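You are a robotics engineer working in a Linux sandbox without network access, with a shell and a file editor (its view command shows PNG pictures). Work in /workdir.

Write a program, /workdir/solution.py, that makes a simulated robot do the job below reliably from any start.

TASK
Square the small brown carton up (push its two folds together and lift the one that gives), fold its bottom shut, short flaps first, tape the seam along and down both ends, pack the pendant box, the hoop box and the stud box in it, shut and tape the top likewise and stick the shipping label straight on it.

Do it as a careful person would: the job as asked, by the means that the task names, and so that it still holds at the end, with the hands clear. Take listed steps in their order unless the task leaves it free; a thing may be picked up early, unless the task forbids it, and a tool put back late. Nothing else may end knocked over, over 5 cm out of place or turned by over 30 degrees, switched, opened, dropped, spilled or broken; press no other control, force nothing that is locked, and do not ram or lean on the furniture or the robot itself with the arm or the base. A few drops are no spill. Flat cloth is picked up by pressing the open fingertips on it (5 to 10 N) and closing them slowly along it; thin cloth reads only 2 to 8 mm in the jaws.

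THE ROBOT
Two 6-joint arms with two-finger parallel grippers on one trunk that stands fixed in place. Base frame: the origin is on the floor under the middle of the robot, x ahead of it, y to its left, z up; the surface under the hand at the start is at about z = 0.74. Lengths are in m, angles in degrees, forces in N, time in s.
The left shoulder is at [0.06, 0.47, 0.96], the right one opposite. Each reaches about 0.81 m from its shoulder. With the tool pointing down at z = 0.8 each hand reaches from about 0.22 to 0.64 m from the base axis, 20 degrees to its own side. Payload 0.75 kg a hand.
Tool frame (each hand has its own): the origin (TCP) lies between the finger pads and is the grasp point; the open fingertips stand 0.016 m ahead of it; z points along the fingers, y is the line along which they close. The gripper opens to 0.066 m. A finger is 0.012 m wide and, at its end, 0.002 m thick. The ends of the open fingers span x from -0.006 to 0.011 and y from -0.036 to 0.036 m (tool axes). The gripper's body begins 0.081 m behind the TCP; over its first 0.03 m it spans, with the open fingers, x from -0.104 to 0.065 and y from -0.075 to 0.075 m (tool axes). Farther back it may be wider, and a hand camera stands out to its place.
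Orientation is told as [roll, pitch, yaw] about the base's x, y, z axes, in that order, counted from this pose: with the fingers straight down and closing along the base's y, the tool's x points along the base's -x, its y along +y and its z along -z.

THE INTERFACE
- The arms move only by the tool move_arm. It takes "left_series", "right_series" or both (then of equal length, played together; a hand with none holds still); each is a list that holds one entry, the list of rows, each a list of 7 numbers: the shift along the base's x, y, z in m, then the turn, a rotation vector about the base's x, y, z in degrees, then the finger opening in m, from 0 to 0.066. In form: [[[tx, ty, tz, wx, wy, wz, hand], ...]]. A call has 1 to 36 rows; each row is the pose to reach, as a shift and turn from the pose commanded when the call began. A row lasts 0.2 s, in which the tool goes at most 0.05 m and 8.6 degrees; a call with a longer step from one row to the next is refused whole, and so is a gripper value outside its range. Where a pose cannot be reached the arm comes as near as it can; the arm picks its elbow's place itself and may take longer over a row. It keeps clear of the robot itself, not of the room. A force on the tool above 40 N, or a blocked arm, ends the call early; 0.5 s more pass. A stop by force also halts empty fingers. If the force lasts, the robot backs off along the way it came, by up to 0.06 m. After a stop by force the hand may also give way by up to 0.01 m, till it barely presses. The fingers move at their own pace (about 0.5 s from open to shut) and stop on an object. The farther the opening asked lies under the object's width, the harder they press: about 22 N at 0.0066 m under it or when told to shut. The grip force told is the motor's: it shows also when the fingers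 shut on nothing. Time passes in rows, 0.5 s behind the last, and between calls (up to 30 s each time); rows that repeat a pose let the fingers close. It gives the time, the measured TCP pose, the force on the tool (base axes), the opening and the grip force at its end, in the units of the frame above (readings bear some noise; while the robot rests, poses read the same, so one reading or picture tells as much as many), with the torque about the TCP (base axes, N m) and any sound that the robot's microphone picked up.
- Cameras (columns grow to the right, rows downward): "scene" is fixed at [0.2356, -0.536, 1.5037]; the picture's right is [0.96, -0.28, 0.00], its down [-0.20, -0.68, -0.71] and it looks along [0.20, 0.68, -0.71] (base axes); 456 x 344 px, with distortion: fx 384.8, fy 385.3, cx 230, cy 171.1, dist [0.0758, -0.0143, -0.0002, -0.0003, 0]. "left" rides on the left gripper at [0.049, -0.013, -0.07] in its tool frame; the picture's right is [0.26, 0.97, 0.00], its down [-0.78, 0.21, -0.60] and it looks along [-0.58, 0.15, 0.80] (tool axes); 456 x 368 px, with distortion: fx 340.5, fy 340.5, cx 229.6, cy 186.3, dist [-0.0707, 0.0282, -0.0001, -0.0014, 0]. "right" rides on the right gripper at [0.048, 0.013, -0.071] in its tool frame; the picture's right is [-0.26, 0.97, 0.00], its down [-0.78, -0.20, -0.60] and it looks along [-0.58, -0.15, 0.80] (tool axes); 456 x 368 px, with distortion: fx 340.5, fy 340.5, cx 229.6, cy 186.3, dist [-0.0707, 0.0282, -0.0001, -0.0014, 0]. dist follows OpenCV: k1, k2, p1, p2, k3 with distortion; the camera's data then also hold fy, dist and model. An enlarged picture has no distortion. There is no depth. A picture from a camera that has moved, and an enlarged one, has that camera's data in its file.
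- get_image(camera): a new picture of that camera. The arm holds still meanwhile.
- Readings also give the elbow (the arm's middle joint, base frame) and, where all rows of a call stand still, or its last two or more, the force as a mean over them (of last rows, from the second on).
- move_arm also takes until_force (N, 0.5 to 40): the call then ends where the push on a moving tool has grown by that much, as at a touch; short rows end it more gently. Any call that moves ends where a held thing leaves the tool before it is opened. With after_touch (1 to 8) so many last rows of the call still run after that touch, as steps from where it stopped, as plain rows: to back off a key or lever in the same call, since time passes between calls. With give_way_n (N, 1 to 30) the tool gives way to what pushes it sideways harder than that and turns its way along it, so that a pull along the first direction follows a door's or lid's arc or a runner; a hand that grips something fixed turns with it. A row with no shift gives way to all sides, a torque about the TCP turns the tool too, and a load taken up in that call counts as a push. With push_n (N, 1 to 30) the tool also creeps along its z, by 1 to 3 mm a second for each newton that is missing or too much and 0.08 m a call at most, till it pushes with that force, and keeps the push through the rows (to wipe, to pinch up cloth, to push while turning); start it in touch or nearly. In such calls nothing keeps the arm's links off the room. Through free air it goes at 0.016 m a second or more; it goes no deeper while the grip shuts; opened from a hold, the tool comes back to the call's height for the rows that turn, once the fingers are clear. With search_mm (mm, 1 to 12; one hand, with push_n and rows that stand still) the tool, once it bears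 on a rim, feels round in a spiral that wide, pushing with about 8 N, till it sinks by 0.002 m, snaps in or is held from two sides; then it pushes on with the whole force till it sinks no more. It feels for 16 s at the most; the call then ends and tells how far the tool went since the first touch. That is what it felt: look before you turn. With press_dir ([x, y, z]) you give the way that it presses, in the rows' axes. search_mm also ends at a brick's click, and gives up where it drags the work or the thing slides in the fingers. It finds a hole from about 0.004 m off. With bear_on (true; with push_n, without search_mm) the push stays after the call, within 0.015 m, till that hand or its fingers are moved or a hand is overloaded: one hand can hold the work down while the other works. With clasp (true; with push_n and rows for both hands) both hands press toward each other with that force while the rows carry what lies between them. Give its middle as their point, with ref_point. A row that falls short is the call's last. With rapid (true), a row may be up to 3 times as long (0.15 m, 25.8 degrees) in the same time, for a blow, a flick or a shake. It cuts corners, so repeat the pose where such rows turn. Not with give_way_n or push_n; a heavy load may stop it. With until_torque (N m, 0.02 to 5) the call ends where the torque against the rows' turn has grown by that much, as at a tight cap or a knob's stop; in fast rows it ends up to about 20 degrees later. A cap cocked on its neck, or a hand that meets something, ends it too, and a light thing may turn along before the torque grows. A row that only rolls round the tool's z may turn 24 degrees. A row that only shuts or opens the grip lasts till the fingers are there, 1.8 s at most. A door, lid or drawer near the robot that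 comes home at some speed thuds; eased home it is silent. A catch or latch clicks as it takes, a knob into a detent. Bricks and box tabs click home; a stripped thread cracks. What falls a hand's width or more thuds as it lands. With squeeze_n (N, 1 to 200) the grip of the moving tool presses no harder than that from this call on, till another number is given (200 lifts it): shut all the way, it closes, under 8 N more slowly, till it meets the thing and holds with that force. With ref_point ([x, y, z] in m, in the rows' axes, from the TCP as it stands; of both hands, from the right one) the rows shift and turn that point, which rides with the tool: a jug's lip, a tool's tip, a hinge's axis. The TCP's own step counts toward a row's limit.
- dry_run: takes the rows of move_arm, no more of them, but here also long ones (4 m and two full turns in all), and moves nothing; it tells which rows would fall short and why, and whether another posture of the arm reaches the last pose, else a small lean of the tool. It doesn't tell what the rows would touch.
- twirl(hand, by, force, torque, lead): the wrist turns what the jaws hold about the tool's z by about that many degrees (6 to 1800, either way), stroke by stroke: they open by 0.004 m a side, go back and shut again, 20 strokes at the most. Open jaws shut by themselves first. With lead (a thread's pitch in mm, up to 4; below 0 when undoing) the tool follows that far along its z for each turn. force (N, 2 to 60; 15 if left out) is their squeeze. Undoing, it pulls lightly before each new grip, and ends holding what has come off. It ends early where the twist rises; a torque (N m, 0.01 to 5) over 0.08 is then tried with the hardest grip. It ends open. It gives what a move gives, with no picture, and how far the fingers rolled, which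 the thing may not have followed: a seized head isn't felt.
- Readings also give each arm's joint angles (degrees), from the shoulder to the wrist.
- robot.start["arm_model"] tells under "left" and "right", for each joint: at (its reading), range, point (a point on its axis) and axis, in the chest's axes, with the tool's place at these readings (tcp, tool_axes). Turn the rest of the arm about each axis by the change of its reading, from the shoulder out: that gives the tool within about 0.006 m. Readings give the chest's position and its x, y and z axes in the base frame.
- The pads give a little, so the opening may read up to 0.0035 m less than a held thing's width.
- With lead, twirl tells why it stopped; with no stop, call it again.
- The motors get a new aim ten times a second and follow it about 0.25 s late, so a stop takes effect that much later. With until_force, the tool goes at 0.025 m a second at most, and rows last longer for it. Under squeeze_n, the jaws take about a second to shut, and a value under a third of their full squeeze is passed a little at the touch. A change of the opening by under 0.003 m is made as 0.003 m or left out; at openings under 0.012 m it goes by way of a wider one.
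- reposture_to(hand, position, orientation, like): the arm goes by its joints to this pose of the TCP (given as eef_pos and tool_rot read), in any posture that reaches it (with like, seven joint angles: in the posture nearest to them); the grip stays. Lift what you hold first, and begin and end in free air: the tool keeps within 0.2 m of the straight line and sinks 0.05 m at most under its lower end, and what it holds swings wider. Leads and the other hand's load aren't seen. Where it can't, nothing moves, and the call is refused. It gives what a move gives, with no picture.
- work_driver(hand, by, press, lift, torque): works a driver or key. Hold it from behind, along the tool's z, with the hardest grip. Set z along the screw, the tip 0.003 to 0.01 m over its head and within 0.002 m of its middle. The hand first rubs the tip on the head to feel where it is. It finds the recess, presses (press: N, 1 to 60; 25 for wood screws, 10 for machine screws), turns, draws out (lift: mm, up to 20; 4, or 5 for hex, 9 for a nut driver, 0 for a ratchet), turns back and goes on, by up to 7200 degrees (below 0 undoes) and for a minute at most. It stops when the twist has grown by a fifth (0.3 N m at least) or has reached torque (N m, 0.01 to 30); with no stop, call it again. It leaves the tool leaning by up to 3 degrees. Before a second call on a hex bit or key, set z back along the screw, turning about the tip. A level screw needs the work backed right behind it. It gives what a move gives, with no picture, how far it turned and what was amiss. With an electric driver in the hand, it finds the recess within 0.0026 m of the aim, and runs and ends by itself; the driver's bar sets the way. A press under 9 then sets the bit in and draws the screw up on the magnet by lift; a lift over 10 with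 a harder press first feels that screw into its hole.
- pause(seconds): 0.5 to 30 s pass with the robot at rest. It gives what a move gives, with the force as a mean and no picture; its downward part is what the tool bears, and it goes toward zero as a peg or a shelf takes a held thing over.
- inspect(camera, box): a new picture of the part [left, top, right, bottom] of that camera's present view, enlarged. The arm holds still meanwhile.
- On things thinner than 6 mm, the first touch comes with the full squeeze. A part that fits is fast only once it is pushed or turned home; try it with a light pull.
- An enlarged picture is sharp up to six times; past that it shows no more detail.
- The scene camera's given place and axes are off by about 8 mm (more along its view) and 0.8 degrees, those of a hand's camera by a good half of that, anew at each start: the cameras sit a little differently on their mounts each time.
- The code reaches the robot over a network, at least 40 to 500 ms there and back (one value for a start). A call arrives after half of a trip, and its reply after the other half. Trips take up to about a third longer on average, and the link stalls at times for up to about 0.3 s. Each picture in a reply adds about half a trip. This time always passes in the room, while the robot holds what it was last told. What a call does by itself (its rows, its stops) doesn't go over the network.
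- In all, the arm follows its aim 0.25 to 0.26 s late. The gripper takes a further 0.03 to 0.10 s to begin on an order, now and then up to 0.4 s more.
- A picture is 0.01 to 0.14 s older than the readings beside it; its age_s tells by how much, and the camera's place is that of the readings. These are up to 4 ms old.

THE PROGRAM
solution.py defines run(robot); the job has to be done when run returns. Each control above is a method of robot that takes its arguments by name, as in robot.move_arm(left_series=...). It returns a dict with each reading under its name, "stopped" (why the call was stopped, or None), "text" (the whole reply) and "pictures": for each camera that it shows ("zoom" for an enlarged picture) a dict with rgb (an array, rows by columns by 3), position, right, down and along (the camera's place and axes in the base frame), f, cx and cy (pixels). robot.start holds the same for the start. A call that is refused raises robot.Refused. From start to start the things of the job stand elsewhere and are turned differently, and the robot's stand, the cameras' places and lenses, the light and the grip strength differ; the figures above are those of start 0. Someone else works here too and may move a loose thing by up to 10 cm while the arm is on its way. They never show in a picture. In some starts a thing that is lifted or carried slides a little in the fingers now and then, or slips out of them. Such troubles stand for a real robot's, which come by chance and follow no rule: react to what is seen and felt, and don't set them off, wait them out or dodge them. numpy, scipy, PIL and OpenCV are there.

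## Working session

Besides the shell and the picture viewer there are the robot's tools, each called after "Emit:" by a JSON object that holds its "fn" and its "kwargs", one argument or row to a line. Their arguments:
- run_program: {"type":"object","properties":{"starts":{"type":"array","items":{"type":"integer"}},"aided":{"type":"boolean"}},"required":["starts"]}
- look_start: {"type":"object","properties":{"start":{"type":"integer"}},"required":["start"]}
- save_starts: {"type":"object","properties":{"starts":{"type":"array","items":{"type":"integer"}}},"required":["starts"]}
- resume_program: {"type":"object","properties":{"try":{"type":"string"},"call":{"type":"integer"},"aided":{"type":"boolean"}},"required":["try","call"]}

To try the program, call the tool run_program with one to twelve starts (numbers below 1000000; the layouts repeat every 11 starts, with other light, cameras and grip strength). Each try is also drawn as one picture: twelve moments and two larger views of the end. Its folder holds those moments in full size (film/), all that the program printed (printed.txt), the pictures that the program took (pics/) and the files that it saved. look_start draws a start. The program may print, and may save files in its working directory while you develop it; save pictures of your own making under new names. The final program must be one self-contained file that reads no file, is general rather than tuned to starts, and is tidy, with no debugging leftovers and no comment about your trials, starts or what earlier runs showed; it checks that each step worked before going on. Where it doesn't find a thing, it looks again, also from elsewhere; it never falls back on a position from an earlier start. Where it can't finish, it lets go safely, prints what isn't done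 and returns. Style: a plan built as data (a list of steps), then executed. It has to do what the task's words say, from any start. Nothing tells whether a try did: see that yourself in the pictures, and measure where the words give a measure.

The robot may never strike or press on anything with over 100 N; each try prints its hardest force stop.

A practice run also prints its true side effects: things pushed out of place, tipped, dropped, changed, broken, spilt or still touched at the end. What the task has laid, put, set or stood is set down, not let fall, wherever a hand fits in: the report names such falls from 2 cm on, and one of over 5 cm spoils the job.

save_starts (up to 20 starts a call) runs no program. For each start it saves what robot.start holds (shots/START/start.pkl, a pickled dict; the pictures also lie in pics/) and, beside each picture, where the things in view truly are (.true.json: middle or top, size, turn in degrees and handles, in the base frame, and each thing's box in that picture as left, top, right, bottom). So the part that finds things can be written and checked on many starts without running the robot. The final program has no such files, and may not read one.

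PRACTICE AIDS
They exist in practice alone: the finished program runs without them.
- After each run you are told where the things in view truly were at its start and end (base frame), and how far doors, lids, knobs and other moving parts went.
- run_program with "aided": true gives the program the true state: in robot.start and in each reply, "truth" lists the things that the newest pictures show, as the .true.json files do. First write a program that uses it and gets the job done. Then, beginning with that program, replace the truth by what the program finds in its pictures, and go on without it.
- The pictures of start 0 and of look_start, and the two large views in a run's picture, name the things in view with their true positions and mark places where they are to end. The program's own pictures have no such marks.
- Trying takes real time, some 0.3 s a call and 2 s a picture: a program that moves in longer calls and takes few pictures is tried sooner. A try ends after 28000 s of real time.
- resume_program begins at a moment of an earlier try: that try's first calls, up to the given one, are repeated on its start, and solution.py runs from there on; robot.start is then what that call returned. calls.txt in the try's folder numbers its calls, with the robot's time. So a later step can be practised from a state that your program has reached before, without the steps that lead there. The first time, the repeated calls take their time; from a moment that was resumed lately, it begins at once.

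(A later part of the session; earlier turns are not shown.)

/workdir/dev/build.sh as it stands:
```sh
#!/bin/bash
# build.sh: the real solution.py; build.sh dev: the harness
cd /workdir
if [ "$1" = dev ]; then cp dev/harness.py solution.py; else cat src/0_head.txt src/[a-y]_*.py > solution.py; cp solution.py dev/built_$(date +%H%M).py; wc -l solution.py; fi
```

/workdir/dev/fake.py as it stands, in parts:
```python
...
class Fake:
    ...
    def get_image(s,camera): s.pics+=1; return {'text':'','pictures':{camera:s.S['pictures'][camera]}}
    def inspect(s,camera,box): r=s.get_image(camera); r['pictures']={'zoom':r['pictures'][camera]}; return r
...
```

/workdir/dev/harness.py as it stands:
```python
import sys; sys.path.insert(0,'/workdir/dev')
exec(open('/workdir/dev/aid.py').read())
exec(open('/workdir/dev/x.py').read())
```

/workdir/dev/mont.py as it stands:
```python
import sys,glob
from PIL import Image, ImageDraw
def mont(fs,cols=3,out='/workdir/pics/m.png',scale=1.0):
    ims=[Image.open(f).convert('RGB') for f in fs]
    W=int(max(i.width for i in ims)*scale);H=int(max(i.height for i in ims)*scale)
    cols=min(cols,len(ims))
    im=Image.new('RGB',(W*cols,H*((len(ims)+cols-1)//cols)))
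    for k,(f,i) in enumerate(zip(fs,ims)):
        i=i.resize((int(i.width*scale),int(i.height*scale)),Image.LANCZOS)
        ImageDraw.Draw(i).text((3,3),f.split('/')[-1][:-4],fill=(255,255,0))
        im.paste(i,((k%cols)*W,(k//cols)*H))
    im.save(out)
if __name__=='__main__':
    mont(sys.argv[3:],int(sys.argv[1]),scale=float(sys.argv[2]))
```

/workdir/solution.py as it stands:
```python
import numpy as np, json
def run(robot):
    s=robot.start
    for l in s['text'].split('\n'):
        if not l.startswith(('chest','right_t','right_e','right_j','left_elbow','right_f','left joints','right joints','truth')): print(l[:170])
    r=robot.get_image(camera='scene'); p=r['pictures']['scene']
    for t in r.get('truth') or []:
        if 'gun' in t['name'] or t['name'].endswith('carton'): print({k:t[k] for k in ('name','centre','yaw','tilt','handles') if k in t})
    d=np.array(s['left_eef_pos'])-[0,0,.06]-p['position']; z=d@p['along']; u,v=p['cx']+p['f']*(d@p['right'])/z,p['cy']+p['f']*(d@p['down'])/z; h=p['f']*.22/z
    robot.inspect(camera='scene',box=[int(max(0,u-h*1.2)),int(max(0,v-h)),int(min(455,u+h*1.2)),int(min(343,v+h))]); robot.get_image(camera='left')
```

```bash
cd /workdir; cp solution.py /tmp/probe_sol.py; dev/build.sh >/dev/null; cp solution.py /tmp/cur.py; cp /tmp/probe_sol.py solution.py; diff dev/built_0139.py /tmp/cur.py | head -330
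```

```text
403c403,404
<                 trial[1:-1] = np.clip(trial[1:-1], [-60, -42, 30, -167, -97, -167], [110, 60, 150, 167, 100, 167])
---
>                 trial[1:-1] = np.clip(trial[1:-1], [max(best[[0, -1], 0].min() - 30, -60), -42, 30, -167, -97, -167],
>                                       [min(best[[0, -1], 0].max() + 30, 110), best[[0, -1], 1].max() + 8, 150, 167, 100, 167])
1042c1043
<         if self.folds[2] > 15:
---
>         if 15 < self.folds[2] < 75:
1532c1533
<     def see_folds(self):
---
>     def see_folds(self, states):
1536c1537
<         self.carton.recognise(views, FOLD_STATES)
---
>         self.carton.recognise(views, states)
1640c1641
<         self.see_folds()
---
>         self.see_folds(FOLD_STATES)
1746c1747
<         self.see_folds()
---
>         self.see_folds(FOLD_STATES)
1749a1751,1752
>         if self.carton.folds[2:].min() > 60:
>             self.see_folds([FOLD_STATES[-1], (90, 90, 90, 90)])
1763a1767
> ROLL_FORCE = 12                         # with which it is pressed on the seam
1771,1772c1775
<     tape_runs = False       # from the carton to the gun
<     gun_home = None         # where the gun lay at first, and how it was taken up there
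---
>     gun_home = None     # where the gun lay at first, and how it was taken up there
1894a1898,1899
>         """Takes the roller through stops. Gives what is heard: the tape rips as it comes off its roll and snaps as it parts."""
>         self.bot.heard = ''
1900d1904
<             self.tape_runs = False
1901a1906
>         return self.bot.heard
1912,1914c1917
<                 self.bot.heard = ''
<                 self.roll((end * WALL, start, lean, end * 3))
<                 if self.bot.heard or abs(self.roller()[1] - across) < 0.004:
---
>                 if self.roll((end * WALL, start, lean, end * 3)) or abs(self.roller()[1] - across) < 0.004:
1917,1919c1920
<             self.roll((end * WALL, start, lean, end * (force + more)))
<             self.roll((end * WALL, stop, lean, end * (force + more)))
<             if 'rip' in self.bot.heard:
---
>             if 'rip' in ''.join([self.roll((end * WALL, z, lean, end * (force + more))) for z in (start, stop)]):
1929d1929
<         self.tape_runs = True
1934,1935c1934,1935
<         self.roll((0.083, RADIUS, 12, 0, 10))
<         self.roll((0.075, RADIUS, 14, 0, 10))
---
>         self.roll((0.083, RADIUS, 12, 0, ROLL_FORCE))
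>         self.roll((0.075, RADIUS, 14, 0, ROLL_FORCE))
1938c1938
<         """Rolls along the seam, and the right hand takes hold again behind the gun."""
---
>         """Rolls along the seam, again harder where no tape comes off, and the right hand takes hold again behind the gun."""
1940c1940,1941
<         for u, lean in ((0.04, 18), (-0.01, 24), (-0.07, 38)):
---
>         force, behind = ROLL_FORCE, (0.08, RADIUS, 14)
>         for stop in ((0.04, RADIUS, 18), (-0.01, RADIUS, 24), (-0.07, RADIUS, 38)):
1942c1943,1946
<             self.roll((u, RADIUS, lean, 0, 10))
---
>             if not self.roll((*stop, 0, force)) and force == ROLL_FORCE:
>                 force += 3
>                 self.roll(behind, (*behind, 0, force), (*stop, 0, force))
>             behind = stop
1944a1949,1957
>     def cut_tape(self, z, force):
>         """Tilts the blade into the tape, and again lower on the wall unless it snaps."""
>         for lower in (0, 0.01, 0.02):
>             if lower:
>                 self.roll((-WALL, z, 63, -force), (-WALL, z - lower, 63, -force))
>             if any(self.roll((-WALL, z - lower, lean, -force)).endswith('snap') for lean in (50, 38, 30, 24)):
>                 return
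>         raise Failed('the tape is not cut')
> 
1946c1959
<         """Rolls over the left edge and down the wall, and tilts the blade into the tape."""
---
>         """Rolls over the left edge and down the wall, and cuts the tape there."""
1948c1961
<         self.roll((-0.078, RADIUS, 50, 0, 7), (-0.09, RADIUS, 58, 0, 5), (-0.11, 0.003, 61), (-0.122, -0.003, 63))
---
>         self.roll((-0.078, RADIUS, 50, 0, 8), (-0.09, RADIUS, 58, 0, 6), (-0.11, 0.003, 61), (-0.122, -0.003, 63))
1950,1956c1963
<         force = self.tape_wall(-1, 63, -0.008, 0.011 - self.tab, 7.5)
<         for lean in (50, 38, 30, 24):
<             if not self.bot.heard.endswith('snap'):
<                 self.roll((-WALL, 0.011 - self.tab, lean, -force))
<         if not self.bot.heard.endswith('snap'):
<             raise Failed('the tape is not cut')
<         self.tape_runs = False
---
>         self.cut_tape(0.011 - self.tab, self.tape_wall(-1, 63, -0.008, 0.011 - self.tab, 7.5))
1963,1964d1969
<         if not self.left.taken:
<             self.take_gun()
1966a1972,1988
> 
>     def check_tape(self):
>         """Looks whether the seam is covered from edge to edge: the tape has more colour than the card beside it."""
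>         views = self.overview(self.carton)
>         self.carton.update(views, far=False)
>         points = np.array([[self.on_carton(u, n, 1.5 * CARD) for u in np.linspace(-0.094, 0.094, 25)] for n in (-0.05, -0.01, 0.01, 0.05)])
>         taped = bare = 0
>         for view in views:
>             pixels = view.project(points)
>             shown = (view.shows(pixels) & ~view.at(view.arms, pixels)).all(0)
>             gain = [-0.5, 0.5, 0.5, -0.5] @ view.at(view.tones, pixels)[..., 1:].sum(-1)
>             taped, bare = taped | shown & (gain > 0.2), bare | shown & (abs(gain) < 0.12)
>         if np.any(bare & ~taped):
>             raise Failed('a part of the seam is bare')
> 
>     def restore_gun(self):
>         """Sees that the gun lies where it was, and lays it down anew if not."""
1969c1991,1993
<             raise Failed('the tape gun does not lie where it was')
---
>             self.take_gun()
>             self.lay_gun()
>             raise Failed('the tape gun did not lie where it was')
2169,2170c2193
<                 if not self.tape_runs:
<                     self.let_go()
---
>                 self.let_go()
2176,2179c2199,2201
<             (f'start the tape on the {end}', [('place_for_taping',), ('take_gun',), ('raise_gun',), ('hold_top',), ('start_tape',)]),
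<             (f'tape along the {end}', [('run_tape',)]),
<             (f'end the tape on the {end}', [('end_tape',)]),
<             ('put the tape gun back', [('lay_gun',)])]
---
>             (f'tape the {end}', [('place_for_taping',), ('take_gun',), ('raise_gun',), ('hold_top',), ('start_tape',), ('run_tape',),
>                                  ('end_tape',), ('lay_gun',), ('check_tape',)]),
>             ('put the tape gun back', [('restore_gun',)])]
2203d2224
<             job.let_go()
```

```bash
cd /workdir; cat > dev/probe.py <<'E'
import numpy as np, json
def run(robot):
    s=robot.start
    print(*[l[:90] for l in s['text'].split('\n') if l.startswith(('time','heard','left_eef','left_ft_f','right_eef','right_ft_f','right_joint','stopped'))],sep=' | ')
    r=robot.get_image(camera='scene'); p=r['pictures']['scene']
    d=np.array(s['left_eef_pos'])-[0,0,.12]-p['position']; z=d@p['along']; u,v=p['cx']+p['f']*(d@p['right'])/z,p['cy']+p['f']*(d@p['down'])/z; h=p['f']*.25/z
    robot.inspect(camera='scene',box=[int(max(0,u-h*1.2)),int(max(0,v-h)),int(min(455,u+h*1.2)),int(min(343,v+h))]); robot.get_image(camera='left')
E
cp dev/probe.py solution.py; cat src/h_move.py; sed -n 1,60p src/g_fold.py
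```

```text
# ---------------------------------------------------------------- carrying the carton

LIFT = 0.018    # the carton is carried this far over the table
SQUEEZE = 9     # and clasped with this force


def rolled(place, angle):
    """A stop for the carton on the table, rolled from its side onto its top flaps (90) or its bottom (-90):
    its middle, its axes (along, bottom to top, across) and the hands' lean toward its top."""
    height = (LONG_RIM + (FLAP if angle > 0 else CARD / 2)) * abs(sin(angle)) + (HALF_WIDE + CARD) * cos(angle)
    return at_height(place, TABLE + height), spin(place[2]) @ turn(-angle * X), np.interp(angle, [-90, 0], [-11, 15])


def carried(stops):
    """From the first of the stops to the last, by way of all of them lifted."""
    return [stops[0], *[(middle + LIFT * UP, *rest) for middle, *rest in stops], stops[-1]]


class Carrying(Folding):
    def at_end(self, hand, stop, gap=HALF_LONG + CARD, offset=0.0, up=0.0, opening=OPEN):
        middle, axes, lean = stop
        tip = middle + axes @ [-hand.sign * gap, 0.014, offset] + up * UP
        return by_tip(tip, axes @ frame([hand.sign * cos(lean), sin(lean), 0], -Y), opening)

    def clasp(self, thing, route, offset=0.0, opening=0.012):
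        """Clasps the carton by its ends between the fingertips of both hands, and takes it along a route.
        With the left hand spread and the right one nearly shut, all fingertips bear."""
        def pose(hand, stop, gap, up=0.0, force=0.0):
            at = self.at_end(hand, stop, gap, offset, up, OPEN if hand is self.left else opening)
            return hand.pressing(at, force * hand.sign * stop[1][:, 0], at[0])

        def both(stops, gap, up=0.0, force=0.0, **options):
            self.bot.play({hand: [pose(hand, stop, gap, up, force) for stop in stops] for hand in self.hands}, **options)

        def go():
            stops = route()
            for hand in self.hands:
                self.bot.travel(hand, [pose(hand, stops[0], wall + 0.06, 0.04), *[pose(hand, stop, wall) for stop in stops]],
                                [thing.name, 'label', 'tape gun'], 0.002)
            return stops

        wall = HALF_LONG + CARD
        first, *stops = self.line_up(thing, go)
        both([first], wall + 0.04, free=True)
        both([first], wall + 0.022, free=True, step=0.01)
        both([first], wall, step=0.008)
        both([first], wall, force=SQUEEZE, step=0.008)
        both(stops[:-1], wall, force=SQUEEZE, step=0.015, swing=5)
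        both(stops[-1:], wall, force=SQUEEZE, step=0.004)
        both(stops[-1:], wall, step=0.008)
        both(stops[-1:], wall + 0.02, step=0.008, free=True)
        both(stops[-1:], wall + 0.05, 0.03, step=0.012, free=True)

    def work_place(self):
        """Where both hands reach all flaps and the gun can pass: x, y and yaw."""
        return np.array([max(0.4, self.edge + 0.125), 0.122, -102])

    def stand_up(self):
        """Stands the open carton on its top flaps, with its bottom up."""
        blank, place = self.blank, self.work_place()

        def route():
            middle = blank.centre + CARD * UP + arc(blank.values[3], blank.axes[:, 0], HALF_WIDE)
            start = np.array([max(middle[0], 0.335), place[1], -90])
            return carried([(middle, blank.axes, 15), *[rolled(start + (place - start) * angle / 90, angle) for angle in range(0, 91, 10)]])

        self.clasp(blank, route, 0.022)
        self.carton.values = np.r_[place, 90, 0, 0, 0, 0]
        self.find(self.carton)

    def turn_over(self):
        """Turns the carton onto its taped bottom. Its open flaps swing away from the robot, short of the label."""
        carton, (near, far) = self.carton, np.minimum(self.label.tip[0] - np.array([0.155, 0.11]), 0.37)

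        def place(angle):
            return np.array([np.interp(angle, [-70, -20], [far, near]), 0.09, -94])

        self.clasp(carton, lambda: carried([rolled(carton.values, 90), *[rolled(place(angle), angle) for angle in range(90, -91, -10)]]))
        carton.legs, carton.values = False, np.r_[place(-90), 90, 0, 0, 0, 0]
        self.find(carton)

    def shove(self, place):
        """Carries the carton elsewhere while it stands on its flaps, and slides it there once it stands on its bottom."""
        carton = self.carton

        def route():
            stops = [rolled(values, 90 if carton.legs else -90) for values in (carton.values, place)]
            return carried(stops) if carton.legs else [*stops, stops[-1]]

        self.clasp(carton, route, opening=0.012 if carton.legs else OPEN)
        carton.values = np.r_[place, carton.values[3:]]
        self.find(carton)

    def keep_at(self, place, leeway):
        for slack in (1, 1, 1.5, 2):
            if np.all(abs(self.carton.values[:3] - place) < slack * np.array(leeway)):
                return
            self.shove(place)
        raise Failed('the carton does not get into place')

    def place_for_folding(self):
        self.see_folds(FOLD_STATES)
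        self.keep_at(self.work_place(), [0.02, 0.018, 6])

    def place_for_taping(self):
        if self.carton.folds[2:].min() > 60:
            self.see_folds([FOLD_STATES[-1], (90, 90, 90, 90)])
        self.keep_at(self.work_place(), [0.016, 0.011, 6])

    def place_for_packing(self):
        self.keep_at(np.array([np.clip(self.label.tip[0] - 0.11, self.edge + 0.07, 0.37), -0.02, -90]), [0.02, 0.02, 7])


# ---------------------------------------------------------------- folding the flaps

# Level fingers bear on a short flap's edge and take it along, then draw back onto its face:
# the tips' way inward and up from the hinge, and the hand's lean.
SHORT_FOLD = [(-0.02, 0.11, 88), (0.015, 0.1, 88), (0.015, 0.078, 88), (0.036, 0.072, 88), (0.054, 0.064, 88), (0.07, 0.051, 88),
              (0.081, 0.036, 86), (0.087, 0.021, 84), (0.08, 0.011, 80), (0.066, 0.002, 72), (0.05, -0.002, 60)]
# A long flap is stiff at first: how far it is folded, and the force on its edge.
LONG_FOLD = [(0, 7), (15, 8), (30, 5), (45, 3), (54, 3), (66, 2), (80, 2), (92, 2), (92, 2)]
# How the flaps rest when they are let go after each part of the folding.
FOLD_STATES = [(0, 0, 0, 0), (54, 54, 2, 0), (85, 85, 30, 0), (88, 88, 52, 0), (88, 88, 52, 34)]


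def flank(point, course, lean, opening, back=0.0):
    """The pose that lays the fingers' lower side on a point, so far back from their tips."""
    axes = tilt(course, lean, 180)
    return by_tip(point + (0.006 + 0.123 * back) * axes[:, 0] + back * axes[:, 2], axes, opening)


class Folding(Bench):
    def on_carton(self, u, n, z):
        """A point given along, across and above the middle of the carton's rim."""
        return self.carton.centre + self.carton.axes @ [u, n, z]

    def watch(self, *folds):
        """Looks how the carton has shifted under the hands, which stay where they are.
        The folds are told as they should be, followed by two bounds where they are to be read."""
        carton, views = self.carton, self.glance(self.carton)
        carton.values = np.r_[carton.values[:4], [np.ravel(fold)[0] for fold in folds]]
        carton.update(views, far=False)
        for k, fold in enumerate(folds):
            if np.ndim(fold):
                carton.read_fold(views, k, *fold[1:], 12)
        self.note(carton)

    def see_folds(self, states):
        """Looks, with the hands out of the way, how far the folding has got."""
        self.park()
        views = self.overview(self.carton)
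        self.carton.recognise(views, states)
        if not self.carton.update(views):
            self.seek(self.carton)
        self.note(self.carton)

    @property
    def short_flaps_caught(self):
        return self.carton.folds[:2].min() > 75 and self.carton.folds[2] > 22

    @property
    def folded(self):
        return self.short_flaps_caught and self.carton.folds[3] > 18

    def at_short_flap(self, hand, inward, up, lean):
        course = self.carton.values[2] + 90 - 90 * hand.sign
        return flank(self.on_carton(hand.sign * (inward - HALF_LONG - CARD / 2), 0, up), course, lean, 0.04)

    def fold_short_flaps(self):
        """Presses both short flaps down at once, so that their pushes cancel."""
        def go():
```

Emit:
{"fn": "resume_program", "kwargs": {
  "try": "118_start1008",
  "call": 469,
  "aided": true
}}

```text
start 1008: the program ran to its end; ended at 733 s after 3 calls; force stops 0; side effects: order carton back bottom is still touched; tape gun is still touched; order carton front bottom is still touched; picture: runs/124_start1008/film.png
truly, at the start (base frame, m): pendant box middle [0.26, -0.044, 0.757], turned 0.0 degrees; small brown carton inside top [0.33, 0.275, 0.818], turned -90.0 degrees; hoop box middle [0.549, 0.082, 0.757], turned -180.0 degrees; stud box middle [0.413, -0.146, 0.757], turned 34.0 degrees; shipping label middle [0.563, -0.05, 0.815], turned -90.0 degrees; small brown carton left wall middle [0.37, 0.3, 0.748], turned to 2.0 degrees (shut 90.0, open 0.0); small brown carton left bottom flap middle [0.29, 0.3, 0.748], turned to 0.0 degrees (shut 90.0, open 0.0); small brown carton left top flap middle [0.45, 0.3, 0.748], turned to 0.0 degrees (shut 90.0, open 0.0); small brown carton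 front bottom flap middle [0.286, 0.275, 0.742], turned to 0.0 degrees (shut 90.0, open 0.0); small brown carton front top flap middle [0.454, 0.275, 0.742], turned to 0.0 degrees (shut 90.0, open 0.0); red tape gun middle [0.404, 0.504, 0.769], turned 10.0 degrees; small brown carton back wall middle [0.37, 0.125, 0.751], turned to 178.0 degrees (shut 90.0, open 0.0); hook bar middle [0.497, -0.52, 0.748], turned -90.0 degrees; small brown carton back bottom flap middle [0.286, 0.125, 0.751], turned to 0.0 degrees (shut 90.0, open 0.0); small brown carton back top flap middle [0.454, 0.125, 0.751], turned to 0.0 degrees (shut 90.0, open 0.0); rack foot middle [0.605, -0.52, 0.859], turned -90.0 degrees
truly, at the end (base frame, m): small brown carton middle [0.316, 0.144, 0.861], turned -101.0 degrees; pendant box middle [0.291, -0.485, 0.757], turned 92.0 degrees; small brown carton inside top [0.391, 0.13, 0.901], turned -101.0 degrees; hoop box middle [0.285, -0.375, 0.757], turned 91.0 degrees; stud box middle [0.291, -0.592, 0.757], turned 91.0 degrees; shipping label middle [0.563, -0.05, 0.815], turned -90.0 degrees; small brown carton back bottom flap middle [0.429, 0.123, 0.907], turned to 90.3 degrees (shut 90.0, open 0.0); small brown carton front bottom flap middle [0.353, 0.137, 0.908], turned to 88.8 degrees (shut 90.0, open 0.0); small brown carton left bottom flap middle [0.403, 0.192, 0.903], turned to 90.0 degrees (shut 90.0, open 0.0); small brown carton right bottom flap middle [0.379, 0.067, 0.903], turned to 90.0 degrees (shut 90.0, open 0.0); red tape gun middle [0.356, -0.041, 1.094], turned -104.0 degrees; small brown carton back wall middle [0.467, 0.115, 0.861], turned to 90.2 degrees (shut 90.0, open 0.0); small brown carton right wall middle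 [0.372, 0.03, 0.861], turned to 89.8 degrees (shut 90.0, open 0.0); small brown carton back top flap middle [0.467, 0.115, 0.778], turned to 0.2 degrees (shut 90.0, open 0.0); small brown carton front top flap middle [0.317, 0.144, 0.778], turned to 1.4 degrees (shut 90.0, open 0.0); small brown carton right top flap middle [0.372, 0.03, 0.781], turned to -0.0 degrees (shut 90.0, open 0.0)
truly, parts that move: small brown carton left wall turns from 90 (shut) to 0 (open) degrees: 2 at the start, 2 to 135 on the way, 89.8 at the end; small brown carton left bottom flap turns from 90 (shut) to 0 (open) degrees: 0 at the start, 0 to 97.3 on the way, 90 at the end; small brown carton left top flap turns from 90 (shut) to 0 (open) degrees: 0 at the start, 0 to 0 on the way, 0 at the end; small brown carton front bottom flap turns from 90 (shut) to 0 (open) degrees: 0 at the start, -0.8 to 90.3 on the way, 88.8 at the end; small brown carton front top flap turns from 90 (shut) to 0 (open) degrees: 0 at the start, -2 to 2.5 on the way, 1.4 at the end; small brown carton back wall turns from 90 (shut) to 0 (open) degrees: 178 at the start, 45 to 178 on the way, 90.2 at the end; small brown carton back bottom flap turns from 90 (shut) to 0 (open) degrees: 0 at the start, 0 to 90.3 on the way, 90.3 at the end; small brown carton back top flap turns from 90 (shut) to 0 (open) degrees: 0 at the start, 0 to 3.8 on the way, 0.2 at the end
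```

```bash
cd /workdir; cat runs/124_start1008/printed.txt; python3 dev/mont.py 3 0.62 runs/118_start1006/pics/{434_zoom,456_zoom,457_right,503_zoom,507_zoom}.png runs/118_start1011/pics/{439_zoom,461_zoom,462_right,504_zoom}.png; python3 -c "
from PIL import Image; print(Image.open('/workdir/pics/m.png').size)"
```

```text
(846, 684)
```

View /workdir/pics/m.png

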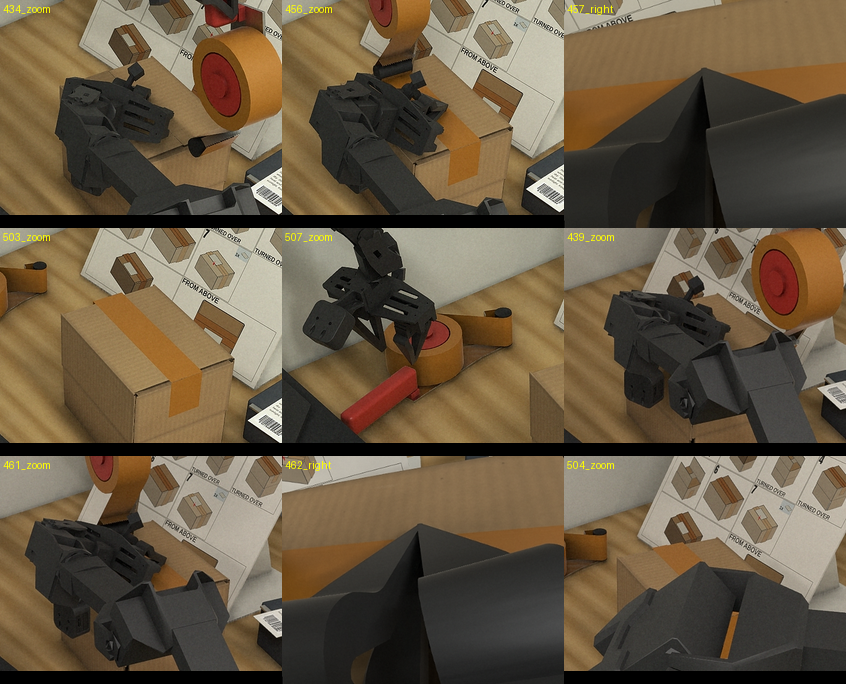

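Emit:
{"fn": "resume_program", "kwargs": {
  "try": "118_start1006",
  "call": 419,
  "aided": true
}}

```text
start 1006: the program ran to its end; ended at 624 s after 3 calls; force stops 0; side effects: order carton back bottom is still touched; tape gun is still touched; picture: runs/125_start1006/film.png
truly, at the start (base frame, m): pendant box middle [0.284, -0.09, 0.757], turned -120.0 degrees; small brown carton inside top [0.28, 0.275, 0.818], turned -90.0 degrees; hoop box middle [0.411, -0.108, 0.757], turned -145.0 degrees; stud box middle [0.503, 0.13, 0.757], turned 129.0 degrees; shipping label middle [0.513, -0.05, 0.815], turned -90.0 degrees; small brown carton left top flap middle [0.4, 0.3, 0.748], turned to 0.0 degrees (shut 90.0, open 0.0); small brown carton front top flap middle [0.404, 0.275, 0.742], turned to 0.0 degrees (shut 90.0, open 0.0); small brown carton left wall middle [0.32, 0.3, 0.748], turned to 2.0 degrees (shut 90.0, open 0.0); small brown carton back top flap middle [0.404, 0.125, 0.751], turned to 0.0 degrees (shut 90.0, open 0.0); small brown carton back wall middle [0.32, 0.125, 0.751], turned to 178.0 degrees (shut 90.0, open 0.0); small brown carton left bottom flap middle [0.24, 0.3, 0.748], turned to 0.0 degrees (shut 90.0, open 0.0); small brown carton right top flap middle [0.4, 0.1, 0.744], turned to -0.0 degrees (shut 90.0, open 0.0); small brown carton right wall middle [0.32, 0.1, 0.744], turned to 2.0 degrees (shut 90.0, open 0.0); small brown carton back bottom flap middle [0.236, 0.125, 0.751], turned to 0.0 degrees (shut 90.0, open 0.0); label feeder middle [0.551, -0.05, 0.777], turned -90.0 degrees; red tape gun middle [0.354, 0.504, 0.769], turned 10.0 degrees
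truly, at the end (base frame, m): small brown carton middle [0.33, 0.14, 0.861], turned -101.0 degrees; hoop box middle [0.293, -0.488, 0.757], turned -90.0 degrees; stud box middle [0.292, -0.384, 0.757], turned -88.0 degrees; shipping label middle [0.513, -0.05, 0.815], turned -90.0 degrees; small brown carton right bottom flap middle [0.393, 0.063, 0.903], turned to 90.0 degrees (shut 90.0, open 0.0); small brown carton back bottom flap middle [0.443, 0.117, 0.907], turned to 90.3 degrees (shut 90.0, open 0.0); small brown carton front bottom flap middle [0.367, 0.133, 0.907], turned to 90.0 degrees (shut 90.0, open 0.0); red tape gun middle [0.447, 0.335, 0.995], turned -104.0 degrees; small brown carton right wall middle [0.385, 0.025, 0.861], turned to 89.8 degrees (shut 90.0, open 0.0); small brown carton back wall middle [0.48, 0.11, 0.861], turned to 90.2 degrees (shut 90.0, open 0.0); small brown carton right top flap middle [0.385, 0.025, 0.781], turned to -0.0 degrees (shut 90.0, open 0.0); small brown carton front top flap middle [0.33, 0.14, 0.778], turned to 1.2 degrees (shut 90.0, open 0.0); label feeder middle [0.551, -0.05, 0.777], turned -90.0 degrees; leaflet middle [0.689, 0.28, 0.873], turned -90.0 degrees; black fan pendant middle [0.455, -0.315, 0.77], turned -90.0 degrees; gold fan pendant middle [0.491, -0.315, 0.77], turned -90.0 degrees
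truly, parts that move: small brown carton left top flap turns from 90 (shut) to 0 (open) degrees: 0 at the start, 0 to 0 on the way, 0 at the end; small brown carton front top flap turns from 90 (shut) to 0 (open) degrees: 0 at the start, -0.9 to 3.1 on the way, 1.2 at the end; small brown carton left wall turns from 90 (shut) to 0 (open) degrees: 2 at the start, 2 to 135 on the way, 89.8 at the end; small brown carton back top flap turns from 90 (shut) to 0 (open) degrees: 0 at the start, -0.9 to 2.6 on the way, 1 at the end; small brown carton back wall turns from 90 (shut) to 0 (open) degrees: 178 at the start, 45 to 178 on the way, 90.2 at the end; small brown carton left bottom flap turns from 90 (shut) to 0 (open) degrees: 0 at the start, 0 to 95.8 on the way, 90 at the end; small brown carton right top flap turns from 90 (shut) to 0 (open) degrees: -0 at the start, -0 to -0 on the way, -0 at the end; small brown carton right wall turns from 90 (shut) to 0 (open) degrees: 2 at the start, 2 to 135 on the way, 89.8 at the end
time_s: 624.0 | left_eef_pos: [0.4631, 0.3831, 0.9883] | left_ft_force: [1.6, 1.8, 8.9] | right_eef_pos: [0.3975, 0.0964, 0.9165] | right_ft_force: [-0.6, 1.4, 15.5] | right_joint angles: [74.4, 61.5, 0.0, 37.4, -65.5, 72.3, -93.4]
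```

Emit:
{"fn": "resume_program", "kwargs": {
  "try": "118_start1011",
  "call": 419,
  "aided": true
}}

```text
start 1011: the program ran to its end; ended at 754 s after 3 calls; force stops 0; side effects: order carton back bottom is still touched; tape gun is still touched; picture: runs/126_start1011/film.png
truly, at the start (base frame, m): pendant box middle [0.347, 0.066, 0.757], turned 19.0 degrees; small brown carton inside top [0.286, 0.181, 0.819], turned 8.0 degrees; hoop box middle [0.242, -0.11, 0.757], turned -96.0 degrees; stud box middle [0.395, -0.042, 0.757], turned -25.0 degrees; shipping label middle [0.57, -0.018, 0.815], turned -106.0 degrees; small brown carton back wall middle [0.428, 0.241, 0.751], turned to 178.0 degrees (shut 90.0, open 0.0); small brown carton left wall middle [0.255, 0.216, 0.748], turned to 2.0 degrees (shut 90.0, open 0.0); small brown carton back top flap middle [0.416, 0.324, 0.751], turned to 0.0 degrees (shut 90.0, open 0.0); small brown carton back bottom flap middle [0.44, 0.159, 0.751], turned to 0.0 degrees (shut 90.0, open 0.0); black fan pendant middle [0.455, -0.315, 0.77], turned -90.0 degrees; small brown carton left top flap middle [0.244, 0.295, 0.748], turned to 0.0 degrees (shut 90.0, open 0.0); small brown carton left bottom flap middle [0.266, 0.137, 0.748], turned to 0.0 degrees (shut 90.0, open 0.0); small brown carton front bottom flap middle [0.292, 0.137, 0.742], turned to -0.0 degrees (shut 90.0, open 0.0); gold fan pendant middle [0.491, -0.315, 0.77], turned -90.0 degrees; label feeder middle [0.607, -0.029, 0.777], turned -106.0 degrees; copper fan pendant middle [0.527, -0.315, 0.77], turned -90.0 degrees
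truly, at the end (base frame, m): small brown carton middle [0.33, 0.138, 0.861], turned -102.0 degrees; pendant box middle [0.288, -0.384, 0.757], turned 89.0 degrees; stud box middle [0.284, -0.494, 0.757], turned -91.0 degrees; shipping label middle [0.57, -0.018, 0.815], turned -106.0 degrees; small brown carton right bottom flap middle [0.392, 0.06, 0.903], turned to 90.0 degrees (shut 90.0, open 0.0); small brown carton back bottom flap middle [0.443, 0.114, 0.907], turned to 90.3 degrees (shut 90.0, open 0.0); small brown carton front bottom flap middle [0.367, 0.13, 0.907], turned to 90.1 degrees (shut 90.0, open 0.0); red tape gun middle [0.473, 0.347, 0.968], turned -106.0 degrees; small brown carton right wall middle [0.384, 0.022, 0.861], turned to 89.6 degrees (shut 90.0, open 0.0); small brown carton back wall middle [0.48, 0.106, 0.861], turned to 90.4 degrees (shut 90.0, open 0.0); small brown carton right top flap middle [0.384, 0.022, 0.781], turned to 0.1 degrees (shut 90.0, open 0.0); small brown carton front top flap middle [0.33, 0.138, 0.778], turned to 0.8 degrees (shut 90.0, open 0.0); leaflet middle [0.687, 0.31, 0.873], turned -95.0 degrees; label feeder middle [0.607, -0.029, 0.777], turned -106.0 degrees; black fan pendant middle [0.455, -0.315, 0.77], turned -90.0 degrees; gold fan pendant middle [0.491, -0.315, 0.77], turned -90.0 degrees
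truly, parts that move: small brown carton back wall turns from 90 (shut) to 0 (open) degrees: 178 at the start, 45 to 178 on the way, 90.4 at the end; small brown carton left wall turns from 90 (shut) to 0 (open) degrees: 2 at the start, 2 to 135 on the way, 89.6 at the end; small brown carton back top flap turns from 90 (shut) to 0 (open) degrees: 0 at the start, -2 to 3.3 on the way, 0.6 at the end; small brown carton back bottom flap turns from 90 (shut) to 0 (open) degrees: 0 at the start, 0 to 90.3 on the way, 90.3 at the end; small brown carton left top flap turns from 90 (shut) to 0 (open) degrees: 0 at the start, 0 to 0 on the way, 0 at the end; small brown carton left bottom flap turns from 90 (shut) to 0 (open) degrees: 0 at the start, 0 to 97.6 on the way, 90 at the end; small brown carton front bottom flap turns from 90 (shut) to 0 (open) degrees: -0 at the start, -0.7 to 90.3 on the way, 90.1 at the end; small brown carton right wall turns from 90 (shut) to 0 (open) degrees: 89.6 at the start, 89.6 to 89.6 on the way, 89.6 at the end
time_s: 752.5 | left_eef_pos: [0.4981, 0.4119, 0.9786] | left_ft_force: [0.8, 1.7, -0.8] | right_eef_pos: [0.4061, 0.0886, 0.916] | right_ft_force: [0.0, 0.5, 14.9] | right_joint angles: [73.6, 61.5, 0.0, 38.0, -66.4, 72.8, -89.6]
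```

```bash
cd /workdir; ls runs/125_start1006/pics runs/126_start1011/pics; python3 dev/mont.py 2 1 runs/125_start1006/pics/*_zoom.png runs/125_start1006/pics/*[1-9]_left.png runs/126_start1011/pics/*_zoom.png runs/126_start1011/pics/*[1-9]_left.png
```

```text
runs/125_start1006/pics:
467_scene.json
467_scene.png
468_zoom.json
468_zoom.png
469_left.json
469_left.png

runs/126_start1011/pics:
469_scene.json
469_scene.png
470_zoom.json
470_zoom.png
471_left.json
471_left.png
```

View /workdir/pics/m.png

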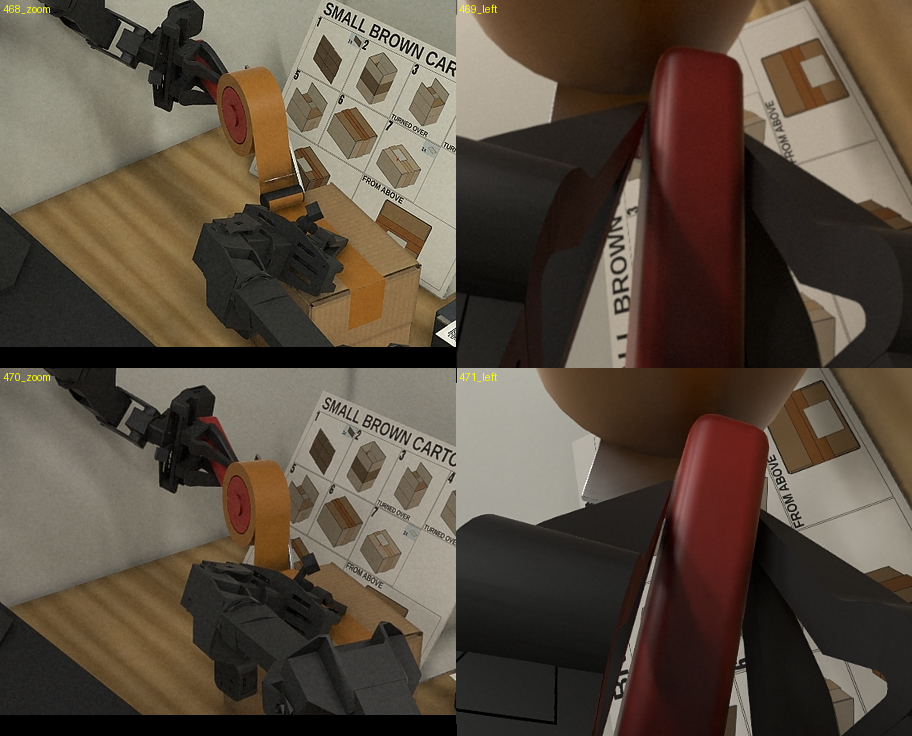

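```bash
cd /workdir; cat src/b_sight.py
```

```text
# ---------------------------------------------------------------- cameras

# Standard errors: the scene camera's place and turn, then for each arm its joints and its camera's place and turn.
ERRORS = np.r_[[0.006] * 3, [0.6] * 3, np.tile([.5, .5, .5, 2.5, 2.5, 2.5, .003, .003, .003, .4, .4, .4], 2)]
LID = TABLE + 0.034                             # the boxes' printed lids give the level
WOOD = (0, 0.25, 0.38)                          # lightness, redness and yellowness of the table and the card
LENS = np.array([0.0485, -0.013, -0.0705])      # the left camera in its tool's axes; the right one mirrors it
LENS_AXES = frame([-0.58, 0.15, 0.8], np.array([0.26, 0.97, 0]))


class View:
    """A picture freed of distortion, and the place from which it was taken."""

    def __init__(self, picture, hand=None):
        self.hand, self.q = hand, hand and hand.q_read
        self.focal = np.array([picture['f'], picture.get('fy', picture['f'])])
        self.middle = np.array([picture['cx'], picture['cy']])
        self.told = np.array(picture['position']), frame(picture['along'], np.array(picture['right']))
        self.rgb = np.ascontiguousarray(picture['rgb'])
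        self.size = self.rgb.shape[1::-1]
        if 'dist' in picture:
            matrix = np.r_[np.c_[np.diag(self.focal), self.middle], [UP]]
            maps = cv2.initUndistortRectifyMap(matrix, np.array(picture['dist']), None, matrix, self.size, cv2.CV_32F)
            self.rgb = cv2.remap(self.rgb, *maps, cv2.INTER_CUBIC, borderMode=cv2.BORDER_REPLICATE)

    def place(self, errors):
        """Sets the true place and axes, given the errors of the cameras and joints."""
        eye, axes = self.told
        if self.hand is None:
            self.eye, self.axes = eye + errors[:3], turn(errors[3:6]) @ axes
        else:
            own = errors[6:18] if self.hand.sign > 0 else errors[18:]
            (p, told), (true_p, true) = self.hand.fk(self.q), self.hand.fk(self.q + own[:6])
            self.eye = true_p + true @ (told.T @ (eye - p) + own[6:9])
            self.axes = true @ turn(own[9:]) @ told.T @ axes
        return self

    def project(self, points):
        local = (points - self.eye) @ self.axes
        return local[..., :2] / np.maximum(local[..., 2:], 0.01) * self.focal + self.middle

    def shows(self, pixels, border=3):
        return np.all((pixels > border) & (pixels < np.subtract(self.size, border + 1)), -1)

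    def local_rays(self, pixels):
        flat = (np.asarray(pixels, float) - self.middle) / self.focal
        return unit(np.concatenate([flat, np.ones_like(flat[..., :1])], -1))

    def on_level(self, pixels, z):
        """Where the rays through pixels meet a level plane."""
        rays = self.local_rays(pixels) @ self.axes.T
        return self.eye + rays * ((z - self.eye[2]) / np.minimum(rays[..., 2:], -0.02))

    def pixel_size(self, points):
        return norm(points - self.eye) / self.focal[0]

    def tones(self):
        """Lightness, redness and yellowness, as logarithms so that the light's strength drops out."""
        r, g, b = np.log(cv2.GaussianBlur(self.rgb.astype(np.float32), (0, 0), 0.9) + 10).transpose(2, 0, 1)
        return np.dstack([(r + g + b) / 3, r - g, g - b])

    def slopes(self):
        """The change of the tones along columns and rows, in units of a plain edge."""
        slopes = np.stack([cv2.Sobel(self.tones * np.float32([1, 2, 1.3]), cv2.CV_32F, 1 - k, k) / 8 for k in (0, 1)], 2)
        return slopes / max(0.018, 2.5 * np.median(np.sqrt((slopes ** 2).sum((2, 3)))))

    def hues(self):
        """The tones set so that the wood has its known hue, which frees them of the camera's colour cast."""
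        tones = self.tones[::3, ::3].reshape(-1, 3)
        wooden = (abs(tones[:, 1] - WOOD[1]) < 0.2) & (abs(tones[:, 2] - WOOD[2]) < 0.26) & (tones[:, 0] > 3.9)
        hues = self.tones - np.float32(np.median(tones[wooden], 0) - WOOD if wooden.sum() > 200 else (4.7, 0, 0))
        hues[..., 1:] /= np.maximum(norm(hues[..., 1:]) / 0.5, 1)[..., None]
        return hues

    def arms(self):
        """Where the picture is grey and not bright over some width, as the robot is."""
        dull = (norm(self.hues[..., 1:]) < 0.24) & (self.hues[..., 0] < 0.1)
        return cv2.dilate(cv2.morphologyEx(dull.astype(np.uint8), cv2.MORPH_OPEN, np.ones((7, 7))), np.ones((7, 7))) > 0

    def unprinted(self):
        """The same view with fine dark print wiped off."""
        view = copy.copy(self)
        view.rgb = cv2.morphologyEx(self.rgb, cv2.MORPH_CLOSE, cv2.getStructuringElement(cv2.MORPH_ELLIPSE, (9, 9)))
        for name in ('tones', 'slopes', 'hues'):
            view.__dict__.pop(name, None)
        return view

    def cover(self, middles, radii):
        """Counts balls as part of the arms."""
        for middle, radius in zip(middles, radii):
            if (middle - self.eye) @ self.axes[:, 2] > radius:
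                centre, size = self.project(middle).astype(int).tolist(), int(radius / self.pixel_size(middle))
                self.arms = cv2.circle(self.arms.astype(np.uint8), centre, size, 1, -1) > 0

    def at(self, image, pixels):
        column, row = np.clip(np.rint(pixels), 0, np.subtract(self.size, 1)).astype(int).T
        return image[row.T, column.T]


def features(view):
    """Rays to distinct spots of a picture, and their descriptions."""
    grey = cv2.cvtColor(view.rgb, cv2.COLOR_RGB2GRAY)
    bright = cv2.erode(cv2.blur(grey, (9, 9)), np.ones((7, 7))) > 0.45 * np.percentile(grey, 70)
    spots, looks = cv2.SIFT_create(900, contrastThreshold=0.015, enable_precise_upscale=True).detectAndCompute(
        grey, bright.astype(np.uint8))
    if looks is None:
        return np.zeros((0, 3)), np.zeros((0, 128))
    return view.local_rays([spot.pt for spot in spots]), np.sqrt(looks / looks.sum(1, keepdims=True))


def matches(a, b, seen_a, seen_b):
    """The pairs of spots that two views share."""
    if min(len(seen_a[0]), len(seen_b[0])) < 10:
        return np.zeros((0, 2), int)
    likeness = seen_a[1] @ seen_b[1].T
    second, first = np.sqrt(2.001 - 2 * np.partition(likeness, -2, 1)[:, -2:].T)
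    j = likeness.argmax(1)
    i = np.flatnonzero((first < 0.82 * second) & (likeness.argmax(0)[j] == np.arange(len(j))))
    rays_a, rays_b = seen_a[0][i], seen_b[0][j[i]]
    across = np.cross(rays_a @ a.axes.T, rays_b @ b.axes.T)
    near = abs(across @ (b.eye - a.eye)) < 0.06 * norm(across)
    if near.sum() >= 10:
        flat = [rays[near, :2] / rays[near, 2:] for rays in (rays_a, rays_b)]
        agree = cv2.findEssentialMat(*flat, np.eye(3), cv2.RANSAC, 0.99, 0.002, 300)[1]
        if agree is not None and agree.sum() >= 9:
            return np.c_[i, j[i]][near][agree.ravel() > 0]
    return np.zeros((0, 2), int)


def sightings(views):
    """For all spots seen three times or more: the view, the spot's number and the ray."""
    seen = [features(view) for view in views]
    first = np.cumsum([0] + [len(rays) for rays, _ in seen])
    links = np.vstack([matches(views[i], views[j], seen[i], seen[j]) + first[[i, j]]
                       for i, j in itertools.combinations(range(len(views)), 2) if views[i].hand or views[j].hand])
    spot = connected_components(coo_matrix((np.ones(len(links)), links.T), shape=(first[-1],) * 2), False)[1]
    view = np.repeat(np.arange(len(views)), np.diff(first))
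    _, pair, count = np.unique(spot * 1000 + view, return_inverse=True, return_counts=True)
    keep = count[pair] == 1
    keep &= np.bincount(spot, keep)[spot] >= 3
    return view[keep], np.unique(spot[keep], return_inverse=True)[1], np.vstack([rays for rays, _ in seen])[keep]


def adjust(views, errors):
    """Finds the errors with which the rays of all views meet. Also gives the spots and the well matched sightings."""
    view, spot, ray = sightings(views)
    gather = coo_matrix((np.ones(len(spot)), (spot, np.arange(len(spot))))).tocsr()

    def misses(guess, weight):
        for v in views:
            v.place(guess)
        eye, axes = np.array([v.eye for v in views])[view], np.array([v.axes for v in views])[view]
        along = np.einsum('nij,nj->ni', axes, ray)
        across = (np.eye(3) - along[:, :, None] * along[:, None]) * weight[:, None, None]
        points = np.linalg.solve((gather @ across.reshape(-1, 9)).reshape(-1, 3, 3) + 1e-9 * np.eye(3),
                                 (gather @ np.einsum('nij,nj->ni', across, eye))[..., None])[..., 0]
        local = np.einsum('nji,nj->ni', axes, points[spot] - eye)
        return 340 * (local[:, :2] / np.maximum(local[:, 2:], 0.03) - ray[:, :2] / ray[:, 2:]), points

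    def residuals(guess):
        miss, points = misses(guess, weight)
        return np.r_[(miss * np.sqrt(weight)[:, None]).ravel() / scale, (points[lids, 2] - LID) / 0.002]

    weight, lids = np.ones(len(spot)), []
    for round_ in range(18):
        miss, points = misses(errors, weight)
        scale = max(0.7, 1.2 * np.median(norm(miss)))
        weight = (1 + (norm(miss) / scale) ** 2) ** (-1 if round_ < 5 else -2) + 1e-6
        near = (abs(points[:, 2] - LID) < 0.01) & (gather @ (norm(miss) < 1.5) >= 4)
        if round_ >= 10 and near.sum() > 20:
            lids = near & (abs(points[:, 2] - np.median(points[near, 2])) < 0.002)
        now = residuals(errors)
        slope = np.array([(residuals(errors + step / 1000) - now) * 1000 for step in np.diag(ERRORS)])
        errors = errors - ERRORS * np.linalg.solve(slope @ slope.T + np.eye(len(errors)), slope @ now + errors / ERRORS)
    miss, points = misses(errors, weight)
    good = norm(miss) < 1.5
    return errors, points[np.bincount(spot, good) >= 3], np.bincount(view[good], minlength=len(views))


class Eyes:
    """Takes pictures and knows the errors of the cameras and joints."""

    def __init__(self, bot):
        self.bot, self.errors = bot, np.zeros(len(ERRORS))
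        self.whole = self.look()

    def look(self, hand=None):
        camera = hand.side if hand else 'scene'
        return View(self.bot.call('get_image', camera=camera)['pictures'][camera], hand).place(self.errors)

    def zoom(self, point, radius):
        """An enlarged scene picture of what lies round a point, or None if that is out of its sight."""
        middle = self.whole.project(point)
        half = radius * self.whole.focal[0] / norm(point - self.whole.eye) * np.array([1.15, 0.87])
        if not self.whole.shows(middle, -0.3 * half[1]):
            return None
        middle = np.clip(middle, half, self.whole.size - half)
        box = [int(edge) for edge in (*np.maximum(middle - half, 0), *(middle + half))]
        return View(self.bot.call('inspect', camera='scene', box=box)['pictures']['zoom']).place(self.errors)

    def calibrate(self, views):
        self.errors, points, counts = adjust(views, self.errors)
        self.whole.place(self.errors)
        for hand, offset in zip(self.bot.hands, (self.errors[6:12], self.errors[18:24])):
            hand.q, hand.offset = hand.q + offset - hand.offset, offset
            hand.p, hand.R = hand.fk(hand.q)
        return points, counts
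```

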